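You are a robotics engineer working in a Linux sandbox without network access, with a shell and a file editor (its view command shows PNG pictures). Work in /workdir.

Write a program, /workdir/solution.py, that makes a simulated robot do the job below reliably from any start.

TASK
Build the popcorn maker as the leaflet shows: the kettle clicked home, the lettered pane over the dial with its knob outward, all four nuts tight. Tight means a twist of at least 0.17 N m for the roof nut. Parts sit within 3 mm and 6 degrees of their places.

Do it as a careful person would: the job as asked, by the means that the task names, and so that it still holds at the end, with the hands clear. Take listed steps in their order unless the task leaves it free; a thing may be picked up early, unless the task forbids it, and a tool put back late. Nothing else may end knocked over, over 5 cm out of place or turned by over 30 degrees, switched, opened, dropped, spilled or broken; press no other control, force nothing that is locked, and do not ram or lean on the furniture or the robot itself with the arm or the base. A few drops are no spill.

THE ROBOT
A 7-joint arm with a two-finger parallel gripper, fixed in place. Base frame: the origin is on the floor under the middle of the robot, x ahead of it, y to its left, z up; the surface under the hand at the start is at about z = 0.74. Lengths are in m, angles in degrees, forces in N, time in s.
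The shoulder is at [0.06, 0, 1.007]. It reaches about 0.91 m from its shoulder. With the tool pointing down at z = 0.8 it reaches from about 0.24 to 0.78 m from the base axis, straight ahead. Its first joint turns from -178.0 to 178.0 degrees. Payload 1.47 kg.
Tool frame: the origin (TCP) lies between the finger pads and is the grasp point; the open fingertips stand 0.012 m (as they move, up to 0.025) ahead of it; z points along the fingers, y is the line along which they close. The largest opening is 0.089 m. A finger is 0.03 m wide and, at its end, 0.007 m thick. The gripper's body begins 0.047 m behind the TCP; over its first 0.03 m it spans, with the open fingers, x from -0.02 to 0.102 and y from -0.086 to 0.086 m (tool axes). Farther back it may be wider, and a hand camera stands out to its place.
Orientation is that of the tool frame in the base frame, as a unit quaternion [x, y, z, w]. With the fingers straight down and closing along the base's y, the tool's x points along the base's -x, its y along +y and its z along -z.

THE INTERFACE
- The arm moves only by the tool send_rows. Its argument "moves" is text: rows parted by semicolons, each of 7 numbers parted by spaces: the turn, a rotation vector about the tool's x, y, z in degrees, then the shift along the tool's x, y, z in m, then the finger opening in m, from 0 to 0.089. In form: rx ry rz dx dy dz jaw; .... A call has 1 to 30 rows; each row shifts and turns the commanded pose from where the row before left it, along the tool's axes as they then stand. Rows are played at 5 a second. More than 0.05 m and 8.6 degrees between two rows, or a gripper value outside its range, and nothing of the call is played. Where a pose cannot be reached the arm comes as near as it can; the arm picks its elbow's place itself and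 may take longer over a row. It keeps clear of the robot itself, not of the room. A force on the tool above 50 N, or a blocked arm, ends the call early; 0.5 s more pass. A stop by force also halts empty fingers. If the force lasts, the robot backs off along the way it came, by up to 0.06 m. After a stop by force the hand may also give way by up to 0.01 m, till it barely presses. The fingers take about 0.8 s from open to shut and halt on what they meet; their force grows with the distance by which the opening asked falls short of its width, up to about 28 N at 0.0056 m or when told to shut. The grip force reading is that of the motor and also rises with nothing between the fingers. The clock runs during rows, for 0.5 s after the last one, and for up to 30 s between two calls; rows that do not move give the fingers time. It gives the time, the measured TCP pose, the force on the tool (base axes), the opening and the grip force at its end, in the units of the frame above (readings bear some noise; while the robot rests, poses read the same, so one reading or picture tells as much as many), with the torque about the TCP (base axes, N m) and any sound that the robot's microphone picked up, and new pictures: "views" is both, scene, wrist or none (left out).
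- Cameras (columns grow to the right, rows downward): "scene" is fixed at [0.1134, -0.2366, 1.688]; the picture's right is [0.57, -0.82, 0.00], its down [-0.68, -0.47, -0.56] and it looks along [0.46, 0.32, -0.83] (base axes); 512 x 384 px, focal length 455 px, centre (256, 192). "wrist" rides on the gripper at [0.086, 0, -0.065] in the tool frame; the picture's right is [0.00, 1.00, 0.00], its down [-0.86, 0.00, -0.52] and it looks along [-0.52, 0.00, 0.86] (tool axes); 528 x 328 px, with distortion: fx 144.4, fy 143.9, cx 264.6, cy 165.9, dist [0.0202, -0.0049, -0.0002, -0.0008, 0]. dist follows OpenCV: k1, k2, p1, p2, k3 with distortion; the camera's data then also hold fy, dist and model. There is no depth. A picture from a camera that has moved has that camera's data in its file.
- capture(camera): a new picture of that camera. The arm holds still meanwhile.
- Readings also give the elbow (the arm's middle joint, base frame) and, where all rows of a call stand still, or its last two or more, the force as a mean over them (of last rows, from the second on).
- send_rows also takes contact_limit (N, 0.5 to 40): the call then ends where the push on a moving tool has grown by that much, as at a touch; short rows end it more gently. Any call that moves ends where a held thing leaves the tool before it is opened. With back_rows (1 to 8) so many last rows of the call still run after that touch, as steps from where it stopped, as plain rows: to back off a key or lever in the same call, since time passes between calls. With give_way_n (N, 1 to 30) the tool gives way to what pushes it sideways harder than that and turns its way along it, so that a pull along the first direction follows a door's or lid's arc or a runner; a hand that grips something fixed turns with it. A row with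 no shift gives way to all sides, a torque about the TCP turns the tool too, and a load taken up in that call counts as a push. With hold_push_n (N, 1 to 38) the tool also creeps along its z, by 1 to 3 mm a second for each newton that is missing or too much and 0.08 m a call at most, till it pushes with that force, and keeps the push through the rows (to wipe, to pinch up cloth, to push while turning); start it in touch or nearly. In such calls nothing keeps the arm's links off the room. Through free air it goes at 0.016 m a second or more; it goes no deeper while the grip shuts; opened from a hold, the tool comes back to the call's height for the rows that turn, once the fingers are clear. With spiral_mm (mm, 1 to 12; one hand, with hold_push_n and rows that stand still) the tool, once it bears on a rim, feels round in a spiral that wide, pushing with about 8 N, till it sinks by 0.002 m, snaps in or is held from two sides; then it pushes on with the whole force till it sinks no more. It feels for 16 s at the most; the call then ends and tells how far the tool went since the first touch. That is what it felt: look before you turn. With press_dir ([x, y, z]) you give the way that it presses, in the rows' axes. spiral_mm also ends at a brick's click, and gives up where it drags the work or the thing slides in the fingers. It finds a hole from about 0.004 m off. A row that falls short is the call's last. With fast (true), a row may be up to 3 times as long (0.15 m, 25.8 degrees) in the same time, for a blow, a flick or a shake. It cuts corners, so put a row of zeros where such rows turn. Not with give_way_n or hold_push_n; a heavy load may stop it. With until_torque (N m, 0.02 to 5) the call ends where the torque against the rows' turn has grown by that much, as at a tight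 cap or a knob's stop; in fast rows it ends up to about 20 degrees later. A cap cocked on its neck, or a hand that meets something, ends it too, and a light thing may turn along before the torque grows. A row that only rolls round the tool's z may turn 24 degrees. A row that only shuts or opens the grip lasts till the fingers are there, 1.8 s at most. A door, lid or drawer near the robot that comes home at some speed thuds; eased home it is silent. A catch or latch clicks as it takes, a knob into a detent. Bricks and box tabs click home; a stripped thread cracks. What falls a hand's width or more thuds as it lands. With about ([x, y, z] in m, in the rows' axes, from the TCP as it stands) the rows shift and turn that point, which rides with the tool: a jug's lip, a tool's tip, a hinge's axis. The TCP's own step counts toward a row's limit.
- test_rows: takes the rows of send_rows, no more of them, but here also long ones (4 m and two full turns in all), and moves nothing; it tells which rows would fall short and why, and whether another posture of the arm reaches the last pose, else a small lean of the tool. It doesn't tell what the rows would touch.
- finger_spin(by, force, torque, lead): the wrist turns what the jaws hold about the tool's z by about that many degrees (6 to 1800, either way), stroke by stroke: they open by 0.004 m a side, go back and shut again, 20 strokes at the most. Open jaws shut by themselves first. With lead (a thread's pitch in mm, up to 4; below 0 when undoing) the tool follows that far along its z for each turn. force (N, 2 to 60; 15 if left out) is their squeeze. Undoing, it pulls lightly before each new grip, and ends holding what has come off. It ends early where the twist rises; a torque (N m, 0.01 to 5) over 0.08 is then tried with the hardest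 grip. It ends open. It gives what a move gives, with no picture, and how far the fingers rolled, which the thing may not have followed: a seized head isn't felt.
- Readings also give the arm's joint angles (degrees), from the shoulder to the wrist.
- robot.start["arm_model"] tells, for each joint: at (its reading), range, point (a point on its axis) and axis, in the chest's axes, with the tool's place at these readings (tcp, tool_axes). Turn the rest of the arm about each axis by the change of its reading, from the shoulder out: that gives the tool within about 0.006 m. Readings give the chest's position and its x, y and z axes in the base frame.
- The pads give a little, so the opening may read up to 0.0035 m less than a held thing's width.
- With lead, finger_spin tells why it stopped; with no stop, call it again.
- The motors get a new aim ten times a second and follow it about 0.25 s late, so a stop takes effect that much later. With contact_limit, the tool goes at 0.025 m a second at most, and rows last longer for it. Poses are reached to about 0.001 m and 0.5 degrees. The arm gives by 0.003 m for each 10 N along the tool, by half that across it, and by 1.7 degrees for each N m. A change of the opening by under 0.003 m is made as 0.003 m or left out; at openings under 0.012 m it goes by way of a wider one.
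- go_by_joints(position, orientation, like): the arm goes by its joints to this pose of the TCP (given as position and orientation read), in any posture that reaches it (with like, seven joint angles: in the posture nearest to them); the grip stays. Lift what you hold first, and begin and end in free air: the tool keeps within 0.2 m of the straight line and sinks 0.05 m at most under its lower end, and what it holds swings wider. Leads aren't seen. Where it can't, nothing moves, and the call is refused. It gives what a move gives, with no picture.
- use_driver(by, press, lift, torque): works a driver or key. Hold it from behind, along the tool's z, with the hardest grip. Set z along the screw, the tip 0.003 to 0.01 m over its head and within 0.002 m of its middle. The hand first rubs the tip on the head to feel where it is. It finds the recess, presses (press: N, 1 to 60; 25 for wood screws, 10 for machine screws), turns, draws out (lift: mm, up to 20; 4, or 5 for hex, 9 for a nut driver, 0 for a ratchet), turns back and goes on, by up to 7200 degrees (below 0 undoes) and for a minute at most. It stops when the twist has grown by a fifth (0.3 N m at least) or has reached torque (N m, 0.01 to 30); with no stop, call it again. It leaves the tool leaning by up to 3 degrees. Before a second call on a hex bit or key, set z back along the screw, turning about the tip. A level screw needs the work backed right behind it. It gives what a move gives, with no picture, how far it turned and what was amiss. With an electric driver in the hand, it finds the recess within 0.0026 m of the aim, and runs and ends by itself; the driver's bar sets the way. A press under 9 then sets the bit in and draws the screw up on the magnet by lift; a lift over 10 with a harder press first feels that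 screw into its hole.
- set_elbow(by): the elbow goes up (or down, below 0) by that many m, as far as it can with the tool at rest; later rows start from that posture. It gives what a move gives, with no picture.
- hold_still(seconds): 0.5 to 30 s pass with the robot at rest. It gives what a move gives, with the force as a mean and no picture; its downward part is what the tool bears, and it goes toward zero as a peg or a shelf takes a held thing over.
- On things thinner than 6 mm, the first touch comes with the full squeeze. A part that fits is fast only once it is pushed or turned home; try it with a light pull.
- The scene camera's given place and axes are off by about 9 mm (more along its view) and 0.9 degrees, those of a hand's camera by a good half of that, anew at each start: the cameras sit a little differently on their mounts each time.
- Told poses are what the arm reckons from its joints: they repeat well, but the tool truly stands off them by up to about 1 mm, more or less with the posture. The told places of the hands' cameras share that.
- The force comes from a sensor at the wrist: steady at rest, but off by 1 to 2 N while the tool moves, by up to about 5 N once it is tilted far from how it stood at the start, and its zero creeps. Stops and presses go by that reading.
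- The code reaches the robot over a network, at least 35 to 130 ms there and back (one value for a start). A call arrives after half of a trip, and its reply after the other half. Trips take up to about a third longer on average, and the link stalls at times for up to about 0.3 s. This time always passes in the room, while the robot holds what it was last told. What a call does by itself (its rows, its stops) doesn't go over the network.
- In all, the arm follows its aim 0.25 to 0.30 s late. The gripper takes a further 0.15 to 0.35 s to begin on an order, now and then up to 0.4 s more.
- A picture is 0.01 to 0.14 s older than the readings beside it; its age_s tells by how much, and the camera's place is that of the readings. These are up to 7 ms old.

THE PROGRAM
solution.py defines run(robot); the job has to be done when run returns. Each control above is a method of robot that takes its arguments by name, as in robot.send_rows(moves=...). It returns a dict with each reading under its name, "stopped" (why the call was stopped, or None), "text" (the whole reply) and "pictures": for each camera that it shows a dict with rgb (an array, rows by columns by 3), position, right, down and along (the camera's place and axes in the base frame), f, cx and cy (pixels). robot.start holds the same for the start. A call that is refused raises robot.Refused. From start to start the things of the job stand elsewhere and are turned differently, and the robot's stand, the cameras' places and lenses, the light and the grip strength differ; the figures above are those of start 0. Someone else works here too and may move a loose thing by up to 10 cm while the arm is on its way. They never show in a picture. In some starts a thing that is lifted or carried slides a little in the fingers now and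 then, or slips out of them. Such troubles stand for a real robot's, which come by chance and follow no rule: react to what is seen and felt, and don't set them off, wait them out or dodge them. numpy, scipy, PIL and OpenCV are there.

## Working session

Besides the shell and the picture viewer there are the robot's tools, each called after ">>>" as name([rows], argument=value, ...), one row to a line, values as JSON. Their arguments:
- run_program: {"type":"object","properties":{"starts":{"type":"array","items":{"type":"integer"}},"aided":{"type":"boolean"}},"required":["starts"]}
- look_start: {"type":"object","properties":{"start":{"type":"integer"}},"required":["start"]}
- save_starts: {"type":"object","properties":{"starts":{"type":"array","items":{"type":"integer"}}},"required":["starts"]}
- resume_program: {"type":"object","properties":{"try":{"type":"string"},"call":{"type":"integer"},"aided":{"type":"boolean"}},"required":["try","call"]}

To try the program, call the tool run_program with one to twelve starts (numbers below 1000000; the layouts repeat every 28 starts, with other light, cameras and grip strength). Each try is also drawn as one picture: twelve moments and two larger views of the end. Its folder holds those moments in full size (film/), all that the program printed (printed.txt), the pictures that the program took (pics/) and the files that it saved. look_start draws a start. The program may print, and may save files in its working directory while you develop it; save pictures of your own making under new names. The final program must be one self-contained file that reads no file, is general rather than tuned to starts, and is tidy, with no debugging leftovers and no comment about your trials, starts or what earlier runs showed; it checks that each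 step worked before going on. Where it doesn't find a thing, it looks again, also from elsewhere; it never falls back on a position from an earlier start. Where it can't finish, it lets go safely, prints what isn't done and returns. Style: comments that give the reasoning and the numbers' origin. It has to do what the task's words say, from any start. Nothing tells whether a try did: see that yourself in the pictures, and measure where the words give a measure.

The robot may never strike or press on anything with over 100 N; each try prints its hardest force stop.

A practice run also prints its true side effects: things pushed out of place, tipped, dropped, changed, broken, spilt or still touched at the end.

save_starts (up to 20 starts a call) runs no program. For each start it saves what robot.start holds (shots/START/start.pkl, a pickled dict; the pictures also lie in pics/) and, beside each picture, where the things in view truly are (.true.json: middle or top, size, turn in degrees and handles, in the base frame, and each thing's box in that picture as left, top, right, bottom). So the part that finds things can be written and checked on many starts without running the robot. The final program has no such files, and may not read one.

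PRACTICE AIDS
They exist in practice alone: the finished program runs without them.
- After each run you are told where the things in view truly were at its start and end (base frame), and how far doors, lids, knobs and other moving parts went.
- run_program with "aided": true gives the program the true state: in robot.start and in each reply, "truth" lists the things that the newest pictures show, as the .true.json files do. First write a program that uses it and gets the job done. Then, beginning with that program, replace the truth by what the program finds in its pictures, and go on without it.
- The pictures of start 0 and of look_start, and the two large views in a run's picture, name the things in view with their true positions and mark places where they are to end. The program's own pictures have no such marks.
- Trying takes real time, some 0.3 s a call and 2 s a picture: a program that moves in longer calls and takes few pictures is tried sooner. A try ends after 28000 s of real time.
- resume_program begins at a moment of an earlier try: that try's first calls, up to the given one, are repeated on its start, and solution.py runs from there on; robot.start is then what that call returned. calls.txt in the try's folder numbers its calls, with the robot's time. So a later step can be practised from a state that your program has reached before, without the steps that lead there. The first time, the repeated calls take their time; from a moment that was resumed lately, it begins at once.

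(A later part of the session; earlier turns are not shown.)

```bash
cd /workdir; cat dev/p3_vision.py dev/p4_parts.py
```

```text
# ---------------------------------------------------------------------------- pictures

def colour(rgb, name):
    """How surely pixels have a colour, by the logs of red over green and blue over green.

    These measure about 0.3 and -1.2 on brass, 1.3 and -0.4 on red paint, -0.05 and 0 on the
    mat, 0.3 and -0.5 on wood, and 0.1 and -0.25 on the pale deck and on paper. Light and
    camera shift them by up to 0.07; shade hardly does.
    """
    logs = np.log(rgb.clip(0) + 4)
    red, blue = logs[..., 0] - logs[..., 1], logs[..., 2] - logs[..., 1]

    def over(value, limit, blur=0.1):
        return np.clip(0.5 + (value - limit) / blur, 0, 1)

    if name == "brass":
        # Wood in deep shade is as yellow as bright brass, but dark brass is yellower still.
        return over(-blue, np.interp(rgb[..., 1], (50, 150), (1.2, 0.72)), 0.2) * over(-red, -0.9)
    if name == "red":
        return over(red, 0.75, 0.3)
    if name == "mat":
        return over(blue - red, -0.15)
    return over(red - blue, 0.1) * over(blue - red, -0.58) * over(logs[..., 1], 4.4, 0.3)


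def grain(rgb):
    """Edges as complex numbers: twice the angle across the edge, and a strength up to 1."""
    logs = np.log(rgb.clip(0) + 16)
    slope = cv2.Sobel(logs, -1, 0, 1, scale=1 / 8) + 1j * cv2.Sobel(logs, -1, 1, 0, scale=1 / 8)
    # The wood's own grain changes the logs by up to 0.04 a pixel.
    return (slope ** 2).mean(2) / ((np.abs(slope) ** 2).mean(2) + 0.06 ** 2)


class View:
    """One picture of the hand camera, with its place corrected by the mount's error."""

    def __init__(self, picture, tcp, gap, mount):
        self.rgb = picture["rgb"].astype(np.float32)
        self.focal = np.array([picture["f"], picture["fy"]])
        self.centre = np.array([picture["cx"], picture["cy"]])
        self.distortion = np.array(picture["dist"], float)
        u, _, vt = np.linalg.svd(np.transpose([picture[k] for k in ("right", "down", "along")]))
        # The camera's axes are told more finely than the tool's, so take those from the
        # picture; the place comes from the arm, so that eye and hand share one frame.
        self.tool = Pose(tcp, u @ vt @ CAMERA.R.T)
        self.told = self.tool @ CAMERA
        self.gap = gap
        self.mount_at(mount)
        self.mask_hand()
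        slopes = grain(self.rgb)
        self.grain = np.stack([slopes.real, slopes.imag], -1).astype(np.float32)

    def mount_at(self, mount):
        self.camera = self.told @ Pose(mount[:3], turn(mount[3:]))
        return self

    def mask_hand(self):
        """Marks in `free` the pixels that the hand itself does not cover."""
        self.free = np.zeros(self.rgb.shape[:2], np.uint8)
        self.free[3:-3, 3:-3] = 1
        boxes = hand_boxes(self.gap)
        for box in (boxes[0], *boxes[6:]):
            self.hide(self.tool(corners(box + [[-0.0015], [0.0015]])))
        self.free[285:] = 0  # from this row on there is only the gripper's body

    def hide(self, points):
        hull = cv2.convexHull(np.round(self.project(points)).astype(np.int32))
        cv2.fillConvexPoly(self.free, hull, 0)

    def project(self, points):
        seen = (np.asarray(points, float) - self.camera.p) @ self.camera.R
        depth = np.maximum(seen[..., 2], 1e-3)
        x, y = seen[..., 0] / depth, seen[..., 1] / depth
        k1, k2, p1, p2, _ = self.distortion
        r = np.minimum(x * x + y * y, 5.0)  # the lens model holds only within the picture
        k = 1 + k1 * r + k2 * r * r
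        x, y = np.clip(x, -9, 9), np.clip(y, -9, 9)
        bent = [x * k + 2 * p1 * x * y + p2 * (r + 2 * x * x),
                y * k + 2 * p2 * x * y + p1 * (r + 2 * y * y)]
        return self.centre + self.focal * np.stack(bent, -1)

    def sample(self, pixels, image=None, how=cv2.INTER_CUBIC):
        pixels = np.atleast_2d(pixels).astype(np.float32)
        grid = pixels if pixels.ndim == 3 else pixels[None]
        values = cv2.remap(self.rgb if image is None else image, grid, None, how)
        return values if pixels.ndim == 3 else values[0]

    def shows(self, pixels):
        return self.sample(pixels, self.free, cv2.INTER_NEAREST) > 0


# An edge is an array of samples: place (3), direction (3), and a sign. Seen with the edge
# running ahead, the sign is 1 if its left is the brighter side, -1 if its right is, else 0.

def line(a, b, count, sign=0):
    a, b = np.array(a, float), np.array(b, float)
    along = (np.arange(count)[:, None] + 0.5) / count
    return np.hstack([a + along * (b - a), np.tile([*unit(b - a), sign], (count, 1))])


def ring(radius, z, count, sign=0, span=(0.0, 360.0)):
    t = np.radians(span[0] + (np.arange(count) + 0.5) / count * (span[1] - span[0]))
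    c, s, one = np.cos(t), np.sin(t), np.ones(count)
    return np.stack([radius * c, radius * s, z * one, -s, c, 0 * one, sign * one], 1)


def placed(edges, pose):
    return np.hstack([pose(edges[:, :3]), edges[:, 3:6] @ pose.R.T, edges[:, 6:]])


QUARTERS = [upright((0, 0, 0), yaw) for yaw in (0, 90, 180, 270)]


def fourfold(*edges):
    return np.vstack([placed(np.vstack(edges), quarter) for quarter in QUARTERS])


def square(half, z, count, sign=0, corner=0.0):
    return fourfold(line((half, corner - half, z), (half, half - corner, z), count, sign))


def rectangle(a, b, z, count_a, count_b):
    return np.vstack([line((-a, y, z), (a, y, z), count_a) for y in (-b, b)]
                     + [line((x, -b, z), (x, b, z), count_b) for x in (-a, a)])


def shifted(edges, x, y):
    return edges + (x, y, 0, 0, 0, 0, 0)


def cylinder(radius, low, high, eye, count, sign=0, flank=3):
    """The outline of an upright cylinder as seen from `eye`."""
    toward, away = heading_of(eye), np.hypot(*eye[:2])
    if away < 1.3 * radius:
        return ring(radius, high if eye[2] > low else low, count, sign)
    half = np.degrees(np.arccos(radius / away))
    near, far = (low, high) if eye[2] > low else (high, low)
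    left, right = radius * level(toward + half), radius * level(toward - half)
    if eye[2] <= low:
        sign = -sign
    return np.vstack([ring(radius, near, count // 2, sign, (toward - half, toward + half)),
                      line(left + near * Z, left + far * Z, flank, sign),
                      ring(radius, far, count // 2, sign, (toward + half, toward + 360 - half)),
                      line(right + far * Z, right + near * Z, flank, sign)])


def in_picture(view, edges):
    """The samples' pixels, and the unit normals there that point to the edge's left."""
    pixels = view.project(edges[:, :3])
    ahead = view.project(edges[:, :3] + 1e-4 * edges[:, 3:6]) - pixels
    ahead /= np.linalg.norm(ahead, axis=1, keepdims=True) + 1e-12
    return pixels, np.stack([ahead[:, 1], -ahead[:, 0]], 1)


def find_edges(view, edges, reach):
    """For each sample, the best colour step within `reach` pixels across it, and its weight."""
    pixels, normals = in_picture(view, edges)
    offsets = np.arange(-reach - 1, reach + 1.01, 0.25)
    profile = view.sample(pixels[:, None] + offsets[None, :, None] * normals[:, None])
    change, offsets = profile[:, 4:] - profile[:, :-4], offsets[2:-2]
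    slope = np.linalg.norm(change, axis=2)
    peaks = np.zeros(slope.shape, bool)
    peaks[:, 2:-2] = (slope[:, 2:-2] >= slope[:, 1:-3]) & (slope[:, 2:-2] > slope[:, 3:-1])
    peaks &= change.sum(2) * edges[:, 6:] >= 0
    best = np.argmax(peaks * np.sqrt(slope) * np.exp(-0.5 * (offsets / reach) ** 2), 1)
    best, each = np.clip(best, 2, len(offsets) - 3), np.arange(len(edges))
    before, top, after = (slope[each, best + k] for k in (-2, 0, 2))
    vertex = 0.25 * np.clip((before - after) / np.minimum(before - 2 * top + after, -1e-6), -2, 2)
    found = pixels + (offsets[best] + vertex)[:, None] * normals
    # Grain alone gives steps of about 3 grey levels a pixel; 15 is a clear edge.
    weight = np.clip((top - 3) / 12, 0, 1) * peaks.any(1)
    shown = view.shows(pixels)
    return found, normals, weight * shown, shown


def fit_edges(model, sigma, reaches):
    """Fits parameters, 0 at first and likely within `sigma`, so that edges match pictures.

    model(x, fresh) gives [(view, edges)]; it may pick other samples only when `fresh`.
    Returns x and the share of the visible samples that lie on an edge.
    """
    sigma = np.asarray(sigma, float)
    free = np.flatnonzero(sigma)
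    x = np.zeros(len(sigma))
    for reach in reaches:
        matches = [find_edges(view, edges, reach) for view, edges in model(x, True)]
        weight, shown = (np.concatenate([match[k] for match in matches]) for k in (2, 3))

        def misses(x):
            return np.concatenate([((view.project(edges[:, :3]) - match[0]) * match[1]).sum(1)
                                   for (view, edges), match in zip(model(x, False), matches)])

        miss = misses(x)
        slopes = np.stack([(misses(x + 1e-3 * sigma * np.eye(len(x))[k]) - miss) * 1e3
                           for k in free], 1)
        step = np.zeros(len(free))
        for _ in range(6):
            # Samples far off count for little; the others are good to about 0.4 pixels.
            w = weight / (1 + ((miss + slopes @ step) / (0.3 * reach)) ** 2) ** 2 / 0.4 ** 2
            step = -np.linalg.solve(slopes.T @ (slopes * w[:, None]) + np.eye(len(free)),
                                    slopes.T @ (w * miss) + x[free] / sigma[free])
        x[free] += step * sigma[free]
    agree = (np.abs(misses(x)) < 0.7) & (weight > 0.2)
    return x, agree.sum() / max(shown.sum(), 0.3 * len(shown))


def likeness(views, outline, pose, shifts=((0, 0, 0),)):
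    """The mean strength of the pictures' edges along an outline, for each shift of its pose."""
    total = count = 0
    for view in views:
        edges = placed(outline(pose.inverse()(view.camera.p)), pose)
        across = (in_picture(view, edges)[1] @ (1j, 1)) ** 2
        pixels = view.project(edges[:, :3] + np.array(shifts)[:, None])
        seen, shown = view.sample(pixels, view.grain, cv2.INTER_LINEAR), view.shows(pixels)
        total += ((seen[..., 0] * across.real + seen[..., 1] * across.imag) * shown).mean(1)
        count += shown.mean(1)
    return total / np.maximum(count, 0.4 * len(views))


def overlap(views, pieces, pose, name):
    """How well the shadow of some convex pieces covers a patch of one colour, from 0 to 1."""
    both = either = 1e-6
    for view in views:
        hulls = [view.project(pose(piece)) for piece in pieces]
        low, high = np.vstack(hulls).min(0), np.vstack(hulls).max(0)
        cell = (high - low).max() / 32
        corner = (low + high) / 2 - 24 * cell
        shadow = np.zeros((48, 48), np.uint8)
        for hull in hulls:
            points = np.round((hull - corner) / cell * 16).astype(np.int32)
            cv2.fillConvexPoly(shadow, cv2.convexHull(points), 1, shift=4)
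        pixels = corner + cell * np.dstack(np.meshgrid(np.arange(48), np.arange(48)))
        patch, shown = colour(view.sample(pixels), name), view.shows(pixels)
        both += (patch * shadow)[shown].sum()
        either += np.maximum(patch, shadow)[shown].sum()
    return both / either


def moved(pose, x, about):
    """The pose shifted by x[:3] and turned by x[3:6] in the frame `about`."""
    return about @ Pose(x[:3], turn(x[3:6])) @ about.inverse() @ pose


def fit_pose(views, outline, pose, sigma, reaches=(3, 2, 1.5, 1.2), about=None):
    """Refines a thing's pose. outline(eye) gives its edges as seen from there, in its frame."""
    about = about or Pose(pose.p)
    samples = []

    def model(x, fresh):
        now = moved(pose, x, about)
        if fresh:
            samples[:] = [outline(now.inverse()(view.camera.p)) for view in views]
        return [(view, placed(edges, now)) for view, edges in zip(views, samples)]

    x, quality = fit_edges(model, sigma, reaches)
    return moved(pose, x, about), quality


# ---------------------------------------------------------------------------- the parts
# Each part's frame has its origin under its middle, and z up; the base's is on its deck.

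TABLE, MAT = 0.740, 0.748
DECK = 0.050        # the deck's height over the mat
ROD = 0.065         # the rods stand this far from the base's middle along both of its axes
ROD_TOP = 0.133     # over the deck
POST_TOP = 0.120


def base_outline(eye):
    return np.vstack([square(0.0823, 0, 16, 1, 0.008),
                      fourfold(shifted(square(0.0102, 0, 3, -1, 0.002), ROD, ROD))])


def catcher_outline(eye):
    return np.vstack([square(0.0502, 0.024, 10, 1, 0.008), ring(0.0201, 0.003, 24)])


def kettle_outline(eye):
    return np.vstack([ring(0.0279, 0.048, 32), ring(0.0248, 0.048, 24),
                      cylinder(0.028, 0, 0.048, eye, 16)])


def lid_outline(eye):
    return np.vstack([ring(0.029, 0.010, 32), cylinder(0.0078, 0.012, 0.023, eye, 16, 0, 2)])


def stirrer_outline(eye):
    edges = [cylinder(0.007, 0.006, 0.032, eye, 12, 0, 5)]
    if eye[2] > 0.040:
        edges += [ring(0.0068, 0.032, 12), ring(0.003, 0.032, 10, -1)]
    side = 0.001 * np.sign(eye[1])
    for end in (-1, 1):
        edges += [line((0.009 * end, y, z), (0.022 * end, y, z), 4)
                  for y, z in ((-side, 0.008), (side, 0.001))]
    return np.vstack(edges)


def nut_outline(eye):
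    edges = [cylinder(0.0124, 0.004, 0.018, eye, 24, 0, 5)]
    if eye[2] > 0.030:
        edges += [ring(0.0124, 0.018, 16), ring(0.003, 0.018, 12, -1)]
    elif eye[2] < -0.010:
        edges += [ring(0.0124, 0.004, 16), ring(0.003, 0, 8, -1), cylinder(0.0065, 0, 0.004, eye, 12, 0, 1)]
    else:
        edges.append(cylinder(0.0065, 0, 0.003, eye, 12, 0, 2))
    return np.vstack(edges)


def post_top(z):
    half, slot, floor = 0.010, 0.0019, 0.0061
    return np.vstack([ring(0.0032, z, 12, -1),
                      fourfold(line((half, -half + 0.001, z), (half, -slot - 0.001, z), 3),
                               line((half, slot + 0.001, z), (half, half - 0.001, z), 3),
                               line((half, -slot, z), (floor, -slot, z), 1),
                               line((floor, -slot, z), (floor, slot, z), 1),
                               line((floor, slot, z), (half, slot, z), 1))])


def post_outline(eye):
    edges = [post_top(0.124)] if eye[2] > 0.124 else []
    for quarter in QUARTERS:
        x, y, _ = quarter.inverse()(eye)
        if x > 0.010:
            edges.append(placed(line((0.01, -0.009, 0), (0.01, 0.009, 0), 6), quarter))
        if (x > 0.010) != (y > 0.010):
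            edges.append(placed(line((0.01, 0.01, 0), (0.01, 0.01, 0.124), 14), quarter))
    return np.vstack(edges)


def roof_outline(eye):
    return np.vstack([square(0.0818, 0.0055, 12, 0, 0.008), square(0.0421, 0.0055, 10, 1, 0.003),
                      fourfold(shifted(ring(0.0034, 0.0055, 8), ROD, ROD))])


def band(low, high, eye):
    """The outline of a pane's coloured band; the pane lies in its frame's x-z plane."""
    side = 1.0 if eye[1] > 0 else -1.0
    near, far, end = 0.0019 * side, -0.0019 * side, 0.0516
    edges = [line((-end, far, high), (end, far, high), 16),
             line((-end, near, low if abs(eye[1]) > 0.008 else high),
                  (end, near, low if abs(eye[1]) > 0.008 else high), 16)]
    for x in (-end, end):
        edges.append(line((x, far, high), (x, near, high), 2))
        if abs(eye[1]) > 0.008:
            edges.append(line((x, near, low), (x, near, high), 4))
    return np.vstack(edges)


def pane_outline(eye):
    return band(0.1025, 0.1157, eye)


def hatch_outline(eye):
    return band(0.0853, 0.1163, eye)


def rack_outline(eye):
    return rectangle(0.066, 0.007, 0.013, 20, 6)


def spread(low, high, step=0.005):
    return np.linspace(low, high, int(np.ceil((high - low) / step)) + 1)


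def tube(radius, low, high):
    count = max(1, int(radius / 0.0008))
    return np.vstack([ring(radius, z, count)[:, :3] for z in spread(low, high)])


def block(half_x, half_y, low, high, step=0.005):
    axes = spread(-half_x, half_x, step), spread(-half_y, half_y, step), spread(low, high, step)
    return np.stack(np.meshgrid(*axes), -1).reshape(-1, 3)


def around(points):
    return np.vstack([quarter(points) for quarter in QUARTERS])


class Grip:
    """A way to hold a part: the tool's pose in the part's frame, and the width it grips."""

    def __init__(self, spot, width, depth, yaw, lean):
        """The pads close on `spot`, with the fingertips `depth` beyond it."""
        axes = hand_axes(yaw, lean)
        self.pads = (tip_length(width) - depth) * Z  # that spot in the tool frame
        self.tool = Pose(spot - axes @ self.pads, axes)
        self.spot, self.width = np.array(spot), width


ROUND, SQUARE, FLAT = range(0, 360, 15), range(0, 360, 90), (0, 180)
LEANS = (0, 12, 24, 36)


def grips_on(height, width, depth, yaws, leans=LEANS):
    return [Grip(height * Z, width, depth, yaw, lean) for yaw in yaws for lean in leans]


def grips_across(height, width, depth):
    """Grips for turning round a part that lies with its x axis level."""
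    return (grips_on(height, width, depth, (90, 270), (-90, 90))
            + grips_on(height, width, depth - 0.004, (90, 270), (-115, -65, 65, 115)))


def righting_grip(y, z, width):
    """Fingers that lean 39 degrees to take a lying part, and 51 the other way to set it down.

    At more than 39 degrees the camera would touch the table.
    """
    return [Grip((0, y, z), width, 0, 270, 51)]


class Sort:
    """What like parts share.

    outline(eye): their edges. body: points that fill them. grips: for fitting them;
    rough_grips: only for moving them about; righting: for standing up one that lies. yaws: turns that leave them the same in their
    place. symmetry: the period and step in which yaws are tried in pictures. tumbles: the
    tilts at which they also come to rest. stroke: how far they go down into their place.
    slide: the most that they can slide in the fingers and still be held. fringe: further
    points that the hand keeps clear of once they are built in.
    """

    def __init__(self, name, outline, body, grips=(), rough_grips=(), righting=(), yaws=ROUND,
                 symmetry=(1, 1), tumbles=(), stroke=0.0, slide=0.02, fringe=np.zeros((0, 3))):
        self.name, self.outline, self.pieces, self.body = name, outline, body, np.vstack(body)
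        self.grips, self.righting = grips, righting
        self.all_grips = [*grips, *rough_grips, *righting]
        self.yaws, self.symmetry, self.tumbles, self.stroke = yaws, symmetry, tumbles, stroke
        self.slide, self.fringe = slide, fringe
        low, high = self.body.min(0), self.body.max(0)
        self.middle, self.radius, self.height = (low + high) / 2, high[0], high[2]


BASE = Sort("base", base_outline,
            [block(0.082, 0.082, -DECK, 0, 0.012), tube(0.020, 0, 0.028),
             around(tube(0.002, 0, ROD_TOP) + (ROD, ROD, 0))],
            grips_on(0.016, 0.040, 0.008, SQUARE, (0, 12)), symmetry=(90, 3),
            fringe=block(0, 0.07, -0.04, -0.01) + 0.091 * X)  # the dial
CATCHER = Sort("catcher", catcher_outline,
               [block(0.05, 0.05, 0, 0.003, 0.01), around(block(0.05, 0, 0, 0.024) + 0.0485 * Y)],
               [Grip(quarter((along, 0.0485, 0.016)), 0.003, 0.008, quarter.yaw + yaw, lean)
                for quarter in QUARTERS for along in (-0.015, 0.015)
                for yaw in FLAT for lean in (0, 12)],
               yaws=SQUARE, symmetry=(90, 5), stroke=0.028)
KETTLE = Sort("kettle", kettle_outline, [tube(0.028, 0, 0.048), tube(0.025, 0.02, 0.048)],
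              grips_on(0.036, 0.056, 0.008, ROUND, (0, 12)),
              grips_on(0.034, 0.056, 0.006, ROUND, (24, 36, 48)), stroke=0.010)
# Only upright fingers fit into the kettle with the stirrer.
STIRRER = Sort("stirrer", stirrer_outline, [tube(0.007, 0, 0.032), block(0.0225, 0.001, 0, 0.008)],
               grips_on(0.027, 0.014, 0.006, ROUND, [0]),
               grips_on(0.025, 0.014, 0.004, ROUND, (-12, 12, 24))
               + grips_across(0.022, 0.014, 0.005), righting_grip(0.0042, 0.017, 0.014),
               symmetry=(180, 15), tumbles=[90], stroke=0.026)
LID = Sort("lid", lid_outline,
           [tube(radius, 0.010, 0.010) for radius in (0.013, 0.018, 0.023, 0.029)]
           + [tube(0.024, 0, 0.005), tube(0.008, 0.010, 0.023)],
           grips_on(0.018, 0.016, 0.0055, ROUND, [0]),
           grips_on(0.018, 0.016, 0.003, ROUND, [12]) + grips_on(0.018, 0.016, 0.0005, ROUND, [24]),
           stroke=0.008)
POST = Sort("post", post_outline, [block(0.01, 0.01, 0, 0.124, 0.007)],
            grips_on(0.112, 0.020, 0.010, SQUARE), grips_across(0.062, 0.020, 0.007),
            righting_grip(0.002, 0.098, 0.020),
            yaws=SQUARE, symmetry=(90, 10), tumbles=[90], stroke=ROD_TOP + 0.004)
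RACK = Sort("rack", rack_outline, [block(0.066, 0.007, 0, 0.013, 0.007)], symmetry=(180, 4))
PANE_BODY = block(0.0585, 0, 0, 0.119, 0.007)
# A deep grip keeps a pane from turning; a hand that leans far has no room for it.
PANE_GRIPS = (grips_on(0.100, 0.003, 0.014, FLAT, (0, 12, 24))
              + grips_on(0.109, 0.003, 0.010, FLAT, (36, 48)))
PANE = Sort("side pane", pane_outline, [PANE_BODY], PANE_GRIPS, yaws=FLAT, stroke=ROD_TOP,
            slide=0.034)
HATCH = Sort("lettered pane", hatch_outline, [PANE_BODY], PANE_GRIPS, yaws=[0], stroke=ROD_TOP,
             slide=0.034)
ROOF = Sort("roof", roof_outline,
            [block(0.082, 0.082, 0, 0.0055, 0.01), tube(0.016, 0.017, 0.017),
             tube(0.010, 0.02, 0.038)],
            grips_on(0.031, 0.020, 0.007, ROUND, [0])
            + grips_on(0.031, 0.020, 0.005, ROUND, (12, 24)),
            yaws=SQUARE, symmetry=(90, 3), stroke=0.013,
            # A hand that comes from above cannot get under the eaves.
            fringe=around(block(0.082, 0, -POST_TOP, 0, 0.01) + 0.082 * Y))
# A nut on its head is first tipped by 75 degrees; from there it falls onto its side.
TIPPING_GRIP = Grip(0.0102 * Z, 0.025, 0, 270, 155)
NUT = Sort("nut", nut_outline, [tube(0.0125, 0.004, 0.018), tube(0.0065, 0, 0.004)],
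           grips_on(0.012, 0.025, 0.006, ROUND, [0]) + grips_on(0.012, 0.025, 0.003, ROUND, [0]),
           grips_on(0.012, 0.025, 0.003, ROUND, (-20, 20))
           + grips_on(0.014, 0.025, 0.004, ROUND, (-35, 35))
           + grips_across(0.011, 0.025, 0.008) + [TIPPING_GRIP],
           righting_grip(-0.0013, 0.0133, 0.025), tumbles=(38, 90, 180), stroke=0.008)

SMALL = (NUT, STIRRER)  # both of brass, and alike from afar
PANES = (PANE, HATCH)


class Part:
    def __init__(self, sort, pose):
        self.sort, self.pose, self.built = sort, pose, False
        self.certainty = 0.0  # that it is of this sort

    def points(self):
        return self.pose(self.sort.body)

    def middle(self):
        return self.pose(self.sort.middle)
```

```bash
cd /workdir; cat dev/p5_find.py
```

```text
# ---------------------------------------------------------------------------- finding

CELL = 0.002  # about one pixel of a picture from the height of the survey


def smear(image, kernel):
    return cv2.filter2D(image.astype(np.float32), -1, kernel.astype(np.float32),
                        borderType=cv2.BORDER_CONSTANT)


def flat_grid(low, high, step):
    xs, ys = (np.arange(a, b + step / 2, step) for a, b in zip(low[:2], high[:2]))
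    return np.stack(np.meshgrid(xs, ys, [0.0], indexing="ij"), -1)[:, :, 0]


class Survey:
    """Maps of the table from above. Pictures laid on a level agree only on what is at it."""

    def __init__(self, views, low=(0.24, -0.60), high=(0.92, 0.70)):
        self.views, self.field, self.layers = views, flat_grid(low, high, CELL), {}

    def layer(self, name, z):
        z = round(z / 0.004) * 0.004 if name == "edges" else z
        if (name, z) not in self.layers:
            total, count, points = 0, 0.05, self.field + z * Z
            for view in self.views:
                # Projecting every fourth cell is exact enough, and quicker.
                coarse = view.project(cv2.resize(points, None, fx=0.25, fy=0.25))
                pixels = cv2.resize(coarse, points.shape[1::-1])
                rgb = view.sample(pixels, how=cv2.INTER_LINEAR)
                # A steep look is sharper, and less is hidden from it.
                slant = flat_distance(points, view.camera.p) / (view.camera.p[2] - z)
                weight = (view.shows(pixels) / (1 + slant ** 2)).astype(np.float32)
                total += weight * (grain(rgb) if name == "edges" else colour(rgb, name))
                count += weight
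            self.layers[name, z] = total / count
        return self.layers[name, z]

    def share(self, name, z, inner, outer):
        """The share of a colour in a ring round each place."""
        radius = flat_distance(flat_grid((-outer, -outer), (outer, outer), CELL), np.zeros(3))
        kernel = (radius >= inner) & (radius <= outer)
        return smear(self.layer(name, z), kernel / kernel.sum())

    def match(self, edges):
        """How well edges that run about level match when shifted to each place."""
        score, levels = 0, np.round(edges[:, 2] / 0.004)
        for step in np.unique(levels):
            x, y, _, dx, dy, _, _ = edges[levels == step].T
            cells = np.round(np.array([x, y]) / CELL).astype(int)
            size = np.abs(cells).max()
            kernel = np.zeros((2 * size + 1,) * 2, complex)
            np.add.at(kernel, tuple(cells + size), -(dx + 1j * dy) ** 2 / len(edges))
            seen = self.layer("edges", step * 0.004)
            score += smear(seen.real, kernel.real) + smear(seen.imag, kernel.imag)
        return score

    def best(self, edges, poses):
        return np.max([self.match(placed(edges, pose)) for pose in poses], 0)

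    def score(self, sort):
        """For each place, a score up to 1 that a part of this sort is there."""
        def yaws(z, end, step):
            return [upright(z * Z, yaw) for yaw in range(0, end, step)]

        def round_rim(radius, height, tilt):
            # On the mat, on the table, or tipped over one of the mat's edges.
            poses = [Pose(MAT * Z), Pose(TABLE * Z)]
            poses += [Pose((TABLE + 0.006) * Z, turn(tilt * level(way))) for way in SQUARE]
            rim = ring(radius, height, 64)
            rims = [placed(rim, pose + -(pose.R @ Z * height / 2) * (1, 1, 0)) for pose in poses]
            return (np.max([self.match(edges) for edges in rims], 0)
                    * (1 - self.share("red", MAT + height, 0, 0.03)))

        if sort is BASE:
            return (self.best(base_outline(Z), yaws(MAT + DECK, 90, 5))
                    * self.share("pale", MAT + DECK, 0.03, 0.07))
        if sort is ROOF:
            return (self.best(roof_outline(Z), yaws(MAT - 0.002, 90, 5))
                    * self.share("red", MAT + 0.004, 0.058, 0.078))
        if sort is CATCHER:
            return self.best(catcher_outline(Z), yaws(MAT, 90, 9) + yaws(TABLE, 90, 9))
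        if sort is KETTLE:
            return round_rim(0.0265, 0.048, 16)
        if sort is LID:
            return round_rim(0.029, 0.010, 11)
        if sort is POST:  # brass at the top and below it, but not above
            top, below, above = (self.share("brass", MAT + z, 0, 0.008) for z in (0.12, 0.09, 0.17))
            lying = self.best(rectangle(0.062, 0.010, 0.016, 12, 6), yaws(MAT, 180, 6))
            return np.maximum(np.minimum(top, 1.3 * below) - 0.3 * above,
                              lying * self.share("brass", MAT + 0.016, 0, 0.008))
        if sort in (NUT, STIRRER):
            return (self.share("brass", TABLE + 0.014, 0, 0.008)
                    - self.share("brass", TABLE + 0.014, 0.026, 0.032))
        return self.best(rack_outline(Z), yaws(MAT, 180, 6))

    def candidates(self, sort, count, taken=()):
        """The likeliest places for a part, away from one another and from parts `taken`."""
        score, places = self.score(sort), []
        for part in taken:
            low, high = part.sort.body.min(0)[:2], part.sort.body.max(0)[:2]
            local = part.pose.inverse()(self.field + part.middle()[2] * Z)[..., :2]
            score[((local > low) & (local < high)).all(-1)
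                  & (flat_distance(self.field, part.middle()) < 1.5 * part.sort.radius)] = -1
        for _ in range(count):
            cell = np.unravel_index(np.argmax(score), score.shape)
            places.append(self.field[cell])
            log('   cand', sort.name, self.field[cell][:2], round(float(score[cell]), 2))  #dev
            score[flat_distance(self.field, self.field[cell]) < np.clip(sort.radius, 0.022, 0.04)] = -1
        return places


class Floor:
    """The table and the mat on it."""

    HALF = np.array([0.140, 0.430])  # half the mat's size

    def __init__(self, survey):
        mat = cv2.morphologyEx((survey.layer("mat", MAT) > 0.6).astype(np.uint8), cv2.MORPH_OPEN,
                               np.ones((7, 7)))
        _, labels, stats, _ = cv2.connectedComponentsWithStats(cv2.dilate(mat, np.ones((15, 15))))
        cells = survey.field[(labels == 1 + np.argmax(stats[1:, cv2.CC_STAT_AREA])) & (mat > 0)]
        # The mat lies square to the table, and the table about square to the robot.
        middle = np.percentile(cells, (0.3, 99.7), axis=0).mean(0) + MAT * Z
        edges = rectangle(*self.HALF, 0, 30, 30)
        self.pose, _ = fit_pose(survey.views, lambda eye: edges, Pose(middle),
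                                (0.01, 0.02, 0, 0, 0, 1), reaches=(8, 6, 4, 3, 2))

    def beyond(self, points):
        """How far points lie outside the mat; below 0 on it."""
        return (np.abs(self.pose.inverse()(points)[..., :2]) - self.HALF).max(-1)

    def leeway(self, points):
        """The shift that keeps points in from the table's ends, where a wall may stand."""
        ys = self.pose.inverse()(points)[:, 1]
        limit = self.HALF[1] + 0.18  # the table is 0.2 m longer than the mat at each end
        return (min(0, limit - ys.max()) + max(0, -limit - ys.min())) * Y

    def outward(self, point):
        """The heading in which the mat's nearest edge faces."""
        local = self.pose.inverse()(point)[:2]
        axis = np.argmax(np.abs(local) - self.HALF)
        return heading_of(self.pose.R[:, axis] * local[axis])

    def height(self, points, margin=0.0):
        return np.where(self.beyond(points) < margin, MAT, TABLE)

    def rest(self, sort, place, axes):
        """A part turned to these axes, its middle over `place`, lowered until it touches."""
        pose = Pose(place - axes @ sort.middle, axes)
        points = pose(sort.body)
        return pose + (self.height(points) - points[:, 2]).max() * Z

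    def astride(self, sort, place):
        """Whether a part there may tip: its middle is not well over the mat, yet its foot is."""
        return -0.004 < self.beyond(place) < sort.radius + 0.004


def stances(sort, place, floor):
    """The ways in which a part may be turned where it rests."""
    period, step = sort.symmetry
    standing = [turn(yaw * Z) for yaw in range(0, period, step)]
    ways = list(standing)
    for tilt in sort.tumbles:
        yaws = range(0, 180, 4) if sort is POST else ROUND if tilt < 180 else [0]
        ways += [turn(yaw * Z) @ turn(tilt * X) for yaw in yaws]
    if floor.astride(sort, place) and sort.radius < 0.04:
        hinge = level(floor.outward(place) + 90)
        ways += [turn(tilt * hinge) @ axes for tilt in (8, 13, 18) for axes in standing]
    return ways


def resemblance(views, sort, pose):
    """From 0 to 1. Glints hide the shape of small brass parts, so their colour counts too."""
    edges = likeness(views, sort.outline, pose)[0]
    return (edges + overlap(views, sort.pieces, pose, "brass")) / 2 if sort in SMALL else edges


def by_score(result):
    """Sorts tuples that begin with a score, best first."""
    return -result[0]


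def recognise(views, sorts, place, floor, span=0.008):
    """The part, within `span` of a place, that best matches the pictures, and how well."""
    shifts = flat_grid((-span, -span), (span, span), 0.002).reshape(-1, 3)
    guesses, results = {}, []
    for sort in sorts:
        for axes in stances(sort, place, floor):
            scores = likeness(views, sort.outline, floor.rest(sort, place, axes), shifts)
            pose = floor.rest(sort, place + shifts[scores.argmax()], axes)
            guesses.setdefault((sort, round(pose.tilt)), []).append(
                (resemblance(views, sort, pose), sort, pose))
    # Refine the best few, but no more than two of a kind, so that each stance gets its chance.
    guesses = [guess for kind in guesses.values() for guess in sorted(kind, key=by_score)[:2]]
    for _, sort, pose in sorted(guesses, key=by_score)[:6]:
        steady = abs(wrap(pose.tilt, 90)) < 1
        sigma = (0.002, 0.002, 0, 0, 0, 5) if steady else (0.002, 0.002, 0.002, 4, 4, 5)
        pose, _ = fit_pose(views, sort.outline, pose, sigma, about=Pose(pose(sort.middle)))
        # A free tilt always fits a little better, so it has to earn its place.
        results.append((resemblance(views, sort, pose) - (0 if steady else 0.02), Part(sort, pose)))
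    log('   rec', [(p.sort.name[:3], round(float(s), 2), round(p.pose.tilt), round(p.pose.yaw)) for s, p in results])  #dev
    return min(results, key=by_score)


def colour_at(views, points, name):
    """The share of a colour at some points, over the pictures that show them."""
    total, count = 0, 1e-6
    for view in views:
        pixels = view.project(points)
        total += (colour(view.sample(pixels), name) * view.shows(pixels)).sum()
        count += view.shows(pixels).sum()
    return total / count


def facing(views, pose, point, least):
    """The pictures taken from in front of a face whose normal is the x axis of `pose`."""
    return [view for view in views if unit(view.camera.p - pose(point)) @ pose.R[:, 0] > least]


def toward_dial(views, base):
    """The base's pose with its x axis toward the dial, which has a pale label on the red."""
    label = line((0.082, -0.05, -0.028), (0.082, 0.03, -0.028), 12)[:, :3]
    plain = []
    for quarter in QUARTERS:
        face = base @ quarter
        plain.append(max([colour_at([view], face(label), "red")
                          for view in facing(views, face, label[6], 0.2)
                          if view.shows(view.project(face(label))).mean() > 0.8], default=0.6))
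    log('  dial', np.round(plain, 2))  #dev
    # A face that no picture shows counts as the dial's if the other three are plain.
    order = np.argsort(plain)
    if plain[order[1]] - plain[order[0]] < 0.2:
        raise Failed("the dial was not found")
    return base @ QUARTERS[order[0]]


def pane_in(views, rack):
    """The pane that stands in a rack, or None."""
    results = []
    for sort in PANES:
        # The slot lets a pane lean by some degrees, and slide a little.
        shifts = np.outer(np.arange(-0.004, 0.005, 0.002), rack.R[:, 0])
        poses = [rack @ Pose(R=turn(lean * X)) for lean in np.arange(-6, 7)]
        scores = np.array([likeness(views, sort.outline, pose, shifts) for pose in poses])
        lean, shift = np.unravel_index(scores.argmax(), scores.shape)
        pose = poses[lean] + shifts[shift]
        pose, _ = fit_pose(views, sort.outline, pose, (0.002, 0.0005, 0, 1, 0, 1), about=pose)
        front = [view for side in QUARTERS[1::2]
                 for view in facing(views, pose @ side, 0.109 * Z, 0.25)]
        band = pose(line((-0.04, 0, 0.110), (0.04, 0, 0.110), 12)[:, :3])
        red = colour_at(front, band, "red")
        # A side pane has a red band. The lettered one has a red knob, along its y axis.
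        knob = [colour_at(views, pose([(0, y, 0.055)]), "red") for y in (0.010, -0.010)]
        marked = red if sort is PANE else (1 - red) * min(1, 2 * max(knob))
        results.append((likeness(views, sort.outline, pose)[0] * marked,
                        Part(sort, pose @ QUARTERS[2 * np.argmax(knob)])))
    score, pane = min(results, key=by_score)
    log('   pane', pane.pose, [round(float(r[0]), 2) for r in results], np.round(knob, 2))  #dev
    return pane if score > 0.3 else None


def leaflet_points(survey, floor):
    """Points on the leaflet, which stands behind the mat, 0.26 m high and leaning back."""
    xs, ys = survey.field[:, 0, 0], survey.field[0, :, 1]
    behind = xs > floor.pose.p[0] + floor.HALF[0] + 0.008
    paper = survey.layer("pale", TABLE)[behind] > 0.5
    feet = np.where(paper[:40].mean(0) > 0.35, xs[behind][paper.argmax(0)], np.nan)
    if np.isnan(feet).all():
        return np.zeros((0, 3))
    foot = np.nanmedian(feet)
    ys = ys[ndimage.uniform_filter1d((np.abs(feet - foot) < 0.015) * 1.0, 21) > 0.5]
    if len(ys) == 0:
        return np.zeros((0, 3))
    log('  leaflet', foot, ys.min(), ys.max())  #dev
    return np.array([(foot + 0.5 * z, y, TABLE + z) for z in spread(0, 0.26, 0.01)
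                     for y in spread(ys.min() - 0.01, ys.max() + 0.01, 0.01)])
```

```bash
cd /workdir; cat dev/p6_hand.py
```

```text
# ---------------------------------------------------------------------------- handling

def clearance(tool, gap, points):
    """The distance from the hand to the nearest of some points."""
    local = tool.inverse()(points)
    local = local[(np.abs(local - (0.02, 0, -0.12)) < (0.11, 0.12, 0.18)).all(1)]
    if len(local) == 0:
        return 0.03
    boxes = hand_boxes(gap)
    outside = np.maximum(boxes[:, None, 0] - local, local - boxes[:, None, 1]).clip(0)
    return np.sqrt((outside ** 2).sum(2).min())


@functools.lru_cache
def hand_points(gap):
    return np.vstack([corners(box) for box in hand_boxes(gap)])


def outskirts(tool):
    """Points as far out to the sides as the open hand and the wrist's joints reach."""
    return np.vstack([tool(hand_points(OPEN)), tool(-0.247 * Z) + np.outer((-0.09, 0.09), Y)])


def within_reach(tool):
    """The pose, drawn in toward the robot or pushed out from it as far as the arm needs."""
    outward = level(heading_of(tool.p - SHOULDER))
    while wrist_state(tool)[0] < 0.012 and np.hypot(*tool.p[:2]) > 0.4:
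        tool = tool + -0.004 * outward
    return tool


def viewpoint(camera, heading, lean):
    axes = hand_axes(heading, lean)
    return within_reach(Pose(camera - axes @ CAMERA.p, axes))


def rise(tool):
    """The way out from a grip: as near to straight up as the fingers' faces allow."""
    return unit(Z - tool.R[2, 1] * tool.R[:, 1])


class Hand:
    """Moves among the parts, picks them up, carries them and sets them down."""

    def __init__(self, robot):
        self.arm = Arm(robot)
        self.mount = np.zeros(6)  # the camera's shift and turn from where it is said to be
        self.floor = None
        self.leaflet = np.zeros((0, 3))
        self.parts = []
        self.lost = True          # whether a survey is due
        self.misses = []          # tool poses at which a grip went wrong
        self.held = None          # the part in the fingers,
        self.hold = None          # its pose in the tool frame,
        self.grip = None          # the way it was taken,
        self.sighted = None       # and where the camera sees it, which is off by a little

    def snap(self):
        _DEV['call'] += 1; _DEV['pic'] += 1  #dev
        reply = self.arm.robot.capture(camera="wrist")
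        view = View(reply["pictures"]["wrist"], self.arm.tool.p, self.arm.gap, self.mount)
        #<dev
        view.number = _DEV['pic']; view.truth = reply.get('truth')
        with open('pics.txt', 'a') as f: f.write(_json.dumps({'n': _DEV['pic'], 'tcp': self.arm.tool.p.tolist(), 'gap': self.arm.gap, 'mount': self.mount.tolist(), 'held': self.held and self.held.sort.name, 'hold': self.held and [self.hold.p.tolist(), self.hold.R.tolist()], 'truth': view.truth, 'tag': _DEV.get('tag')}) + '\n')
        #>dev
        return view

    def obstacles(self, but=None):
        parts = [part for part in self.parts if part not in (but, self.held)]
        return np.vstack([self.leaflet] + [part.points() for part in parts]
                         + [part.pose(part.sort.fringe) for part in parts if part.built])

    def above_all(self, tool):
        """The pose raised until the hand and its load clear everything that stands."""
        bottom = tool(hand_points(self.arm.jaw))[:, 2].min()
        if self.held:
            sort = self.held.sort
            bottom = min(bottom, (tool @ self.hold)(sort.body)[:, 2].min() - sort.slide + 0.01)
        roofed = any(part.sort is ROOF and part.built for part in self.parts)
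        skyline = MAT + DECK + ROD_TOP + (0.030 if roofed else 0)
        return tool + max(0, skyline + 0.015 - bottom) * Z

    def kept_in(self, tool):
        return tool + self.floor.leeway(outskirts(tool)) if self.floor else tool

    def climb(self, tool):
        heights = spread(tool.p[2], self.above_all(tool).p[2], 0.04)
        return [within_reach(tool.at_height(z)) for z in heights[1:]]

    def travel(self, target, rest=0):
        """Goes up, across and down to a pose."""
        up, down = [self.arm.aim] + self.climb(self.arm.aim), self.climb(target)[::-1] + [target]
        # A turn of the hand can swing its load lower than it hangs at either end.
        across = [within_reach(self.kept_in(self.above_all(tool)))
                  for tool in between(up[-1], down[0], 0.045)]
        self.arm.go(*up[1:], *across[:-1], *down, rest=rest)

    def withdraw(self):
        """Rises over everything."""
        self.arm.go(self.arm.aim, *self.climb(self.arm.aim))
        # The elbow drifts aside over many moves, and would take the wrist to its stops.
        if abs(self.arm.reply["joint angles"][2]) > 45:
            log('  elbow', self.arm.reply['joint angles'])  #dev
            self.start_afresh()

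    def start_afresh(self):
        """Unwinds the arm. Going by joints may sink the tool by 0.05 m, so it rises first."""
        safe = self.above_all(self.arm.aim + -0.05 * Z) + 0.05 * Z
        if safe.p[2] > self.arm.aim.p[2] + 0.001:
            self.arm.play(between(self.arm.aim, self.above_all(self.arm.aim), 0.04))
            self.arm.play(between(self.arm.aim, within_reach(safe), 0.04))
        self.arm.untwist(Pose((0.46, 0.2, max(1.04, safe.p[2])), hand_axes(0, 10)))

    def look(self, camera, heading=0.0, lean=0.0):
        """A picture with the camera at a place, or as much higher as it takes to be clear."""
        tool, obstacles = self.kept_in(viewpoint(camera, heading, lean)), self.obstacles()
        while clearance(tool, OPEN, obstacles) < 0.015 and tool.p[2] < 1.1:
            tool = within_reach(tool + 0.01 * Z)
        self.travel(tool, rest=1)
        return self.snap()

    def look_at(self, points, camera):
        """A picture from a place, with the hand turned so that it shows the points well."""
        def cost(choice):
            tool = self.kept_in(viewpoint(camera, *choice))
            lens = tool @ CAMERA
            x, y, z = lens.inverse()(points).T
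            # The part of the picture that is sharp and lies above the fingers.
            inside = (np.abs(x) < 1.3 * z) & (-0.9 * z < y) & (y < 0.12 * z)
            return (10 * (not reachable(tool)) - 5 * inside.mean() + choice[1] / 60
                    + 30 * flat_distance(lens.p, camera) + np.abs(x / z).mean() / 2
                    + abs(wrap(choice[0] - self.arm.aim.yaw)) / 360)

        azimuth = heading_of(camera - SHOULDER)
        choices = itertools.product(azimuth + np.arange(-120, 121, 30), (0, 15, 30))
        return self.look(camera, *min(choices, key=cost))

    def drawback(self, tool, gap, points, stroke):
        """A cost for working at a tool pose and up to `stroke` above it; infinite if we cannot."""
        top = tool + stroke * Z
        if tool.tilt < 120 or not (reachable(tool) and reachable(top)):
            return np.inf
        if self.floor.leeway(outskirts(tool)).any():
            return np.inf
        hand = tool(hand_points(gap))
        room = clearance(tool, gap, points)
        if room < 0.001 or (hand[:, 2] - self.floor.height(hand, 0.002)).min() < 0.0004:
            return np.inf
        spare, bend, roll = wrist_state(top)
        return ((max(0, 0.012 - room) / 0.005) ** 2 + (max(0, 0.04 - spare) / 0.02) ** 2
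                + (roll / 110) ** 4 + max(0, 30 - bend) / 15 + (180 - tool.tilt) / 24)

    def plan(self, part, goals, grips, stroke):
        """The best grip and goal: reachable and clear both where the part is and where it goes."""
        others, known = self.obstacles(but=part), {}
        best, choice = np.inf, None
        for grip in grips:
            tool = part.pose @ grip.tool
            first = self.drawback(tool, min(OPEN, grip.width + 0.016), others, 0.05)
            # Pads that close on a slope would push the part away along the table.
            first += (tool.R[2, 1] / 0.15) ** 2 if abs(tool.R[2, 1]) < 0.35 else np.inf
            first += 4 * sum(np.linalg.norm(miss.p - tool.p) < 0.015
                             and np.linalg.norm(rotvec(miss.R @ tool.R.T)) < 40
                             for miss in self.misses)
            for goal in goals if first < best else []:
                there = goal @ grip.tool
                key = np.round(np.append(there.p * 1000, there.R * 100)).astype(int).tobytes()
                if key not in known:
                    known[key] = self.drawback(there, grip.width + 0.004, others, stroke + 0.02)
                if first + known[key] < best:
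                    best, choice = first + known[key], (grip, goal)
        log('plan', part.sort.name, part.pose, round(best, 2), choice and (part.pose @ choice[0].tool, choice[1] @ choice[0].tool))  #dev
        return choice

    def close_on(self, part, grip):
        """From just above a grip, goes down and shuts the fingers."""
        arm, tool = self.arm, part.pose @ grip.tool
        arm.go(tool + 0.04 * rise(tool))
        if not arm.push(tool, step=0.005, contact_limit=4):
            raise Failed(f"the fingers met something on their way to the {part.sort.name}")
        arm.settle(tool, 0.0005, tries=3)
        arm.grip(0)
        # The pads give, so the opening reads a little under the width.
        if not -0.004 < arm.gap - grip.width < 0.002 or arm.gap < 0.001:
            raise Failed(f"the fingers missed the {part.sort.name}")
        hold = arm.tool.inverse() @ part.pose
        # The fingers have drawn the part to the middle between them, and square to their faces.
        closing = hold.R @ grip.tool.R[:, 1]
        if part.sort.yaws is ROUND or part.sort is ROOF:
            closing = unit(Y - hold.R[1, 2] * hold.R[:, 2])
        axes = turn(np.degrees(np.cross(closing, Y))) @ hold.R
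        self.hold = Pose(hold(grip.spot) * (1, 0, 1) - axes @ grip.spot, axes)
        self.held, self.grip, arm.loaded = part, grip, True
        _DEV['tag'] = 'gripped ' + part.sort.name  #dev
        if part.sort not in PANES:
            self.sighted, _ = self.fit_held(self.snap(), self.hold)

    def approach(self, part, grip):
        """Goes to just above a grip, and looks whether the part is still there."""
        self.arm.jaw = min(OPEN, grip.width + 0.016)
        tool = part.pose @ grip.tool
        self.travel(tool + 0.045 * rise(tool), rest=1)
        if part.sort not in PANES:  # from there a pane shows only its edge
            _DEV['tag'] = 'pregrasp ' + part.sort.name  #dev
            view = self.snap()
            pose, _ = fit_pose([view], part.sort.outline, part.pose, (0.001, 0.001, 0, 0, 0, 1))
            seen = resemblance([view], part.sort, pose)
            log('  pregrasp', part.sort.name, round(seen, 2), np.round((pose.p - part.pose.p) * 1e3, 1)); dbg('pre', view, placed(part.sort.outline(pose.inverse()(view.camera.p)), pose))  #dev
            if seen < 0.25:
                self.lost = True
                raise Failed(f"the {part.sort.name} is no longer where it was")
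            part.pose = pose

    def pick(self, part, grip):
        self.misses.append(part.pose @ grip.tool)
        self.approach(part, grip)
        self.close_on(part, grip)
        self.misses.pop()
        self.arm.go(self.arm.aim + 0.03 * Z, step=0.007)

    def fit_held(self, view, hold):
        """The held part's pose in the tool frame; it can only slide or swing between the pads."""
        sort, pads = self.held.sort, view.tool @ Pose(self.grip.pads)
        pose, _ = fit_pose([view], sort.outline, view.tool @ hold,
                           (0.001, 0.0003, 0.002, 0.3, 2, 0.5), about=pads)
        return view.tool.inverse() @ pose, resemblance([view], sort, pose)

    def watch_held(self):
        """Takes a picture, and follows the held part if it has slid in the fingers."""
        view, sort = self.snap(), self.held.sort
        #<dev
        tr = ''
        if view.truth:
            c = (view.tool @ self.hold)(sort.middle); t = min(view.truth, key=lambda t: np.linalg.norm(c - t['centre']))
            tr = f"TRUE {np.round((t['centre'] - c) * 1e3, 1)} tilt {t['tilt']} vs {(view.tool @ self.hold).tilt:.0f}"
        if sort in PANES: log('  held', sort.name, tr)
        #>dev
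        if sort in PANES:  # the camera sees it edge on, which tells nothing
            return view
        pads = Pose(self.grip.pads)
        drops = np.outer(np.arange(-0.004, 0.021, 0.001), -Z)
        guesses = []
        for swing in range(-20, 21, 2):
            pose = view.tool @ moved(self.sighted, np.array([0, 0, 0, 0, swing, 0]), pads)
            scores = likeness([view], sort.outline, pose, drops)
            guesses.append((scores.max(), view.tool.inverse() @ (pose + drops[scores.argmax()])))
        seen, score = self.fit_held(view, max(guesses, key=lambda guess: guess[0])[1])
        still = resemblance([view], sort, view.tool @ self.sighted)
        change = seen @ self.sighted.inverse()
        slid = score > still + 0.12
        #<dev
        log('  held', sort.name, 'like', round(still, 2), round(score, 2), 'SLID' if slid else '', 'd', np.round(view.tool.R @ ((change @ self.hold)(sort.middle) - self.hold(sort.middle)) * 1e3, 1), round(rotvec(change.R)[1], 1), tr)
        dbg('held', view, placed(sort.outline((view.tool @ seen).inverse()(view.camera.p)), view.tool @ seen))
        #>dev
        if slid:
            self.hold, self.sighted = change @ self.hold, seen
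        for piece in sort.pieces:
            view.hide((view.tool @ self.hold)(piece))
        return view

    def above(self, goal):
        """How far the held part still stands above its goal."""
        return (self.arm.tool @ self.hold).p[2] - goal.p[2]

    def feel(self, force, spiral=None):
        """Presses straight down, if need be feeling round for a hole."""
        options = {"spiral_mm": spiral} if spiral else {}
        self.arm.play([self.arm.aim] * 3, hold_push_n=force,
                      press_dir=(-self.arm.aim.R[2]).tolist(), **options)
        if not self.arm.stopped:
            # The robot's aim now lies deeper than the tool, by what the arm gives.
            self.arm.aim = self.arm.aim + -force / 1500 * Z

    def release(self):
        arm = self.arm
        self.held.pose = arm.tool @ self.hold
        self.held, arm.loaded = None, False
        arm.grip(self.grip.width + 0.006)
        arm.go(arm.aim + 0.03 * rise(arm.aim), step=0.01)

    def set_down(self, goal):
        """Carries the held part to a goal, and lowers it there until it touches."""
        self.travel(goal @ self.hold.inverse() + 0.025 * Z, rest=1)
        self.watch_held()
        self.arm.go(goal @ self.hold.inverse() + 0.015 * Z)
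        self.arm.push(self.arm.aim + -0.025 * Z, step=0.003, contact_limit=3)

    def touch(self, point, aside):
        """Shuts the fingers and feels how far something stands above a point; None if nothing.

        The hand stands `aside`, in its own axes.
        """
        arm = self.arm
        axes = hand_axes(arm.aim.yaw)
        tool = Pose(point + axes @ aside + tip_length(0) * Z, axes)
        arm.go(arm.aim + max(0, tool.p[2] + 0.02 - arm.aim.p[2]) * Z)
        arm.grip(0)
        arm.go(tool.at_height(arm.aim.p[2]), rest=1)
        if arm.push(tool + -0.005 * Z, step=0.003, contact_limit=2):
            return None
        log('  touch', round((arm.tool.p[2] - tool.p[2]) * 1e3, 1))  #dev
        return arm.tool.p[2] - tool.p[2]
```

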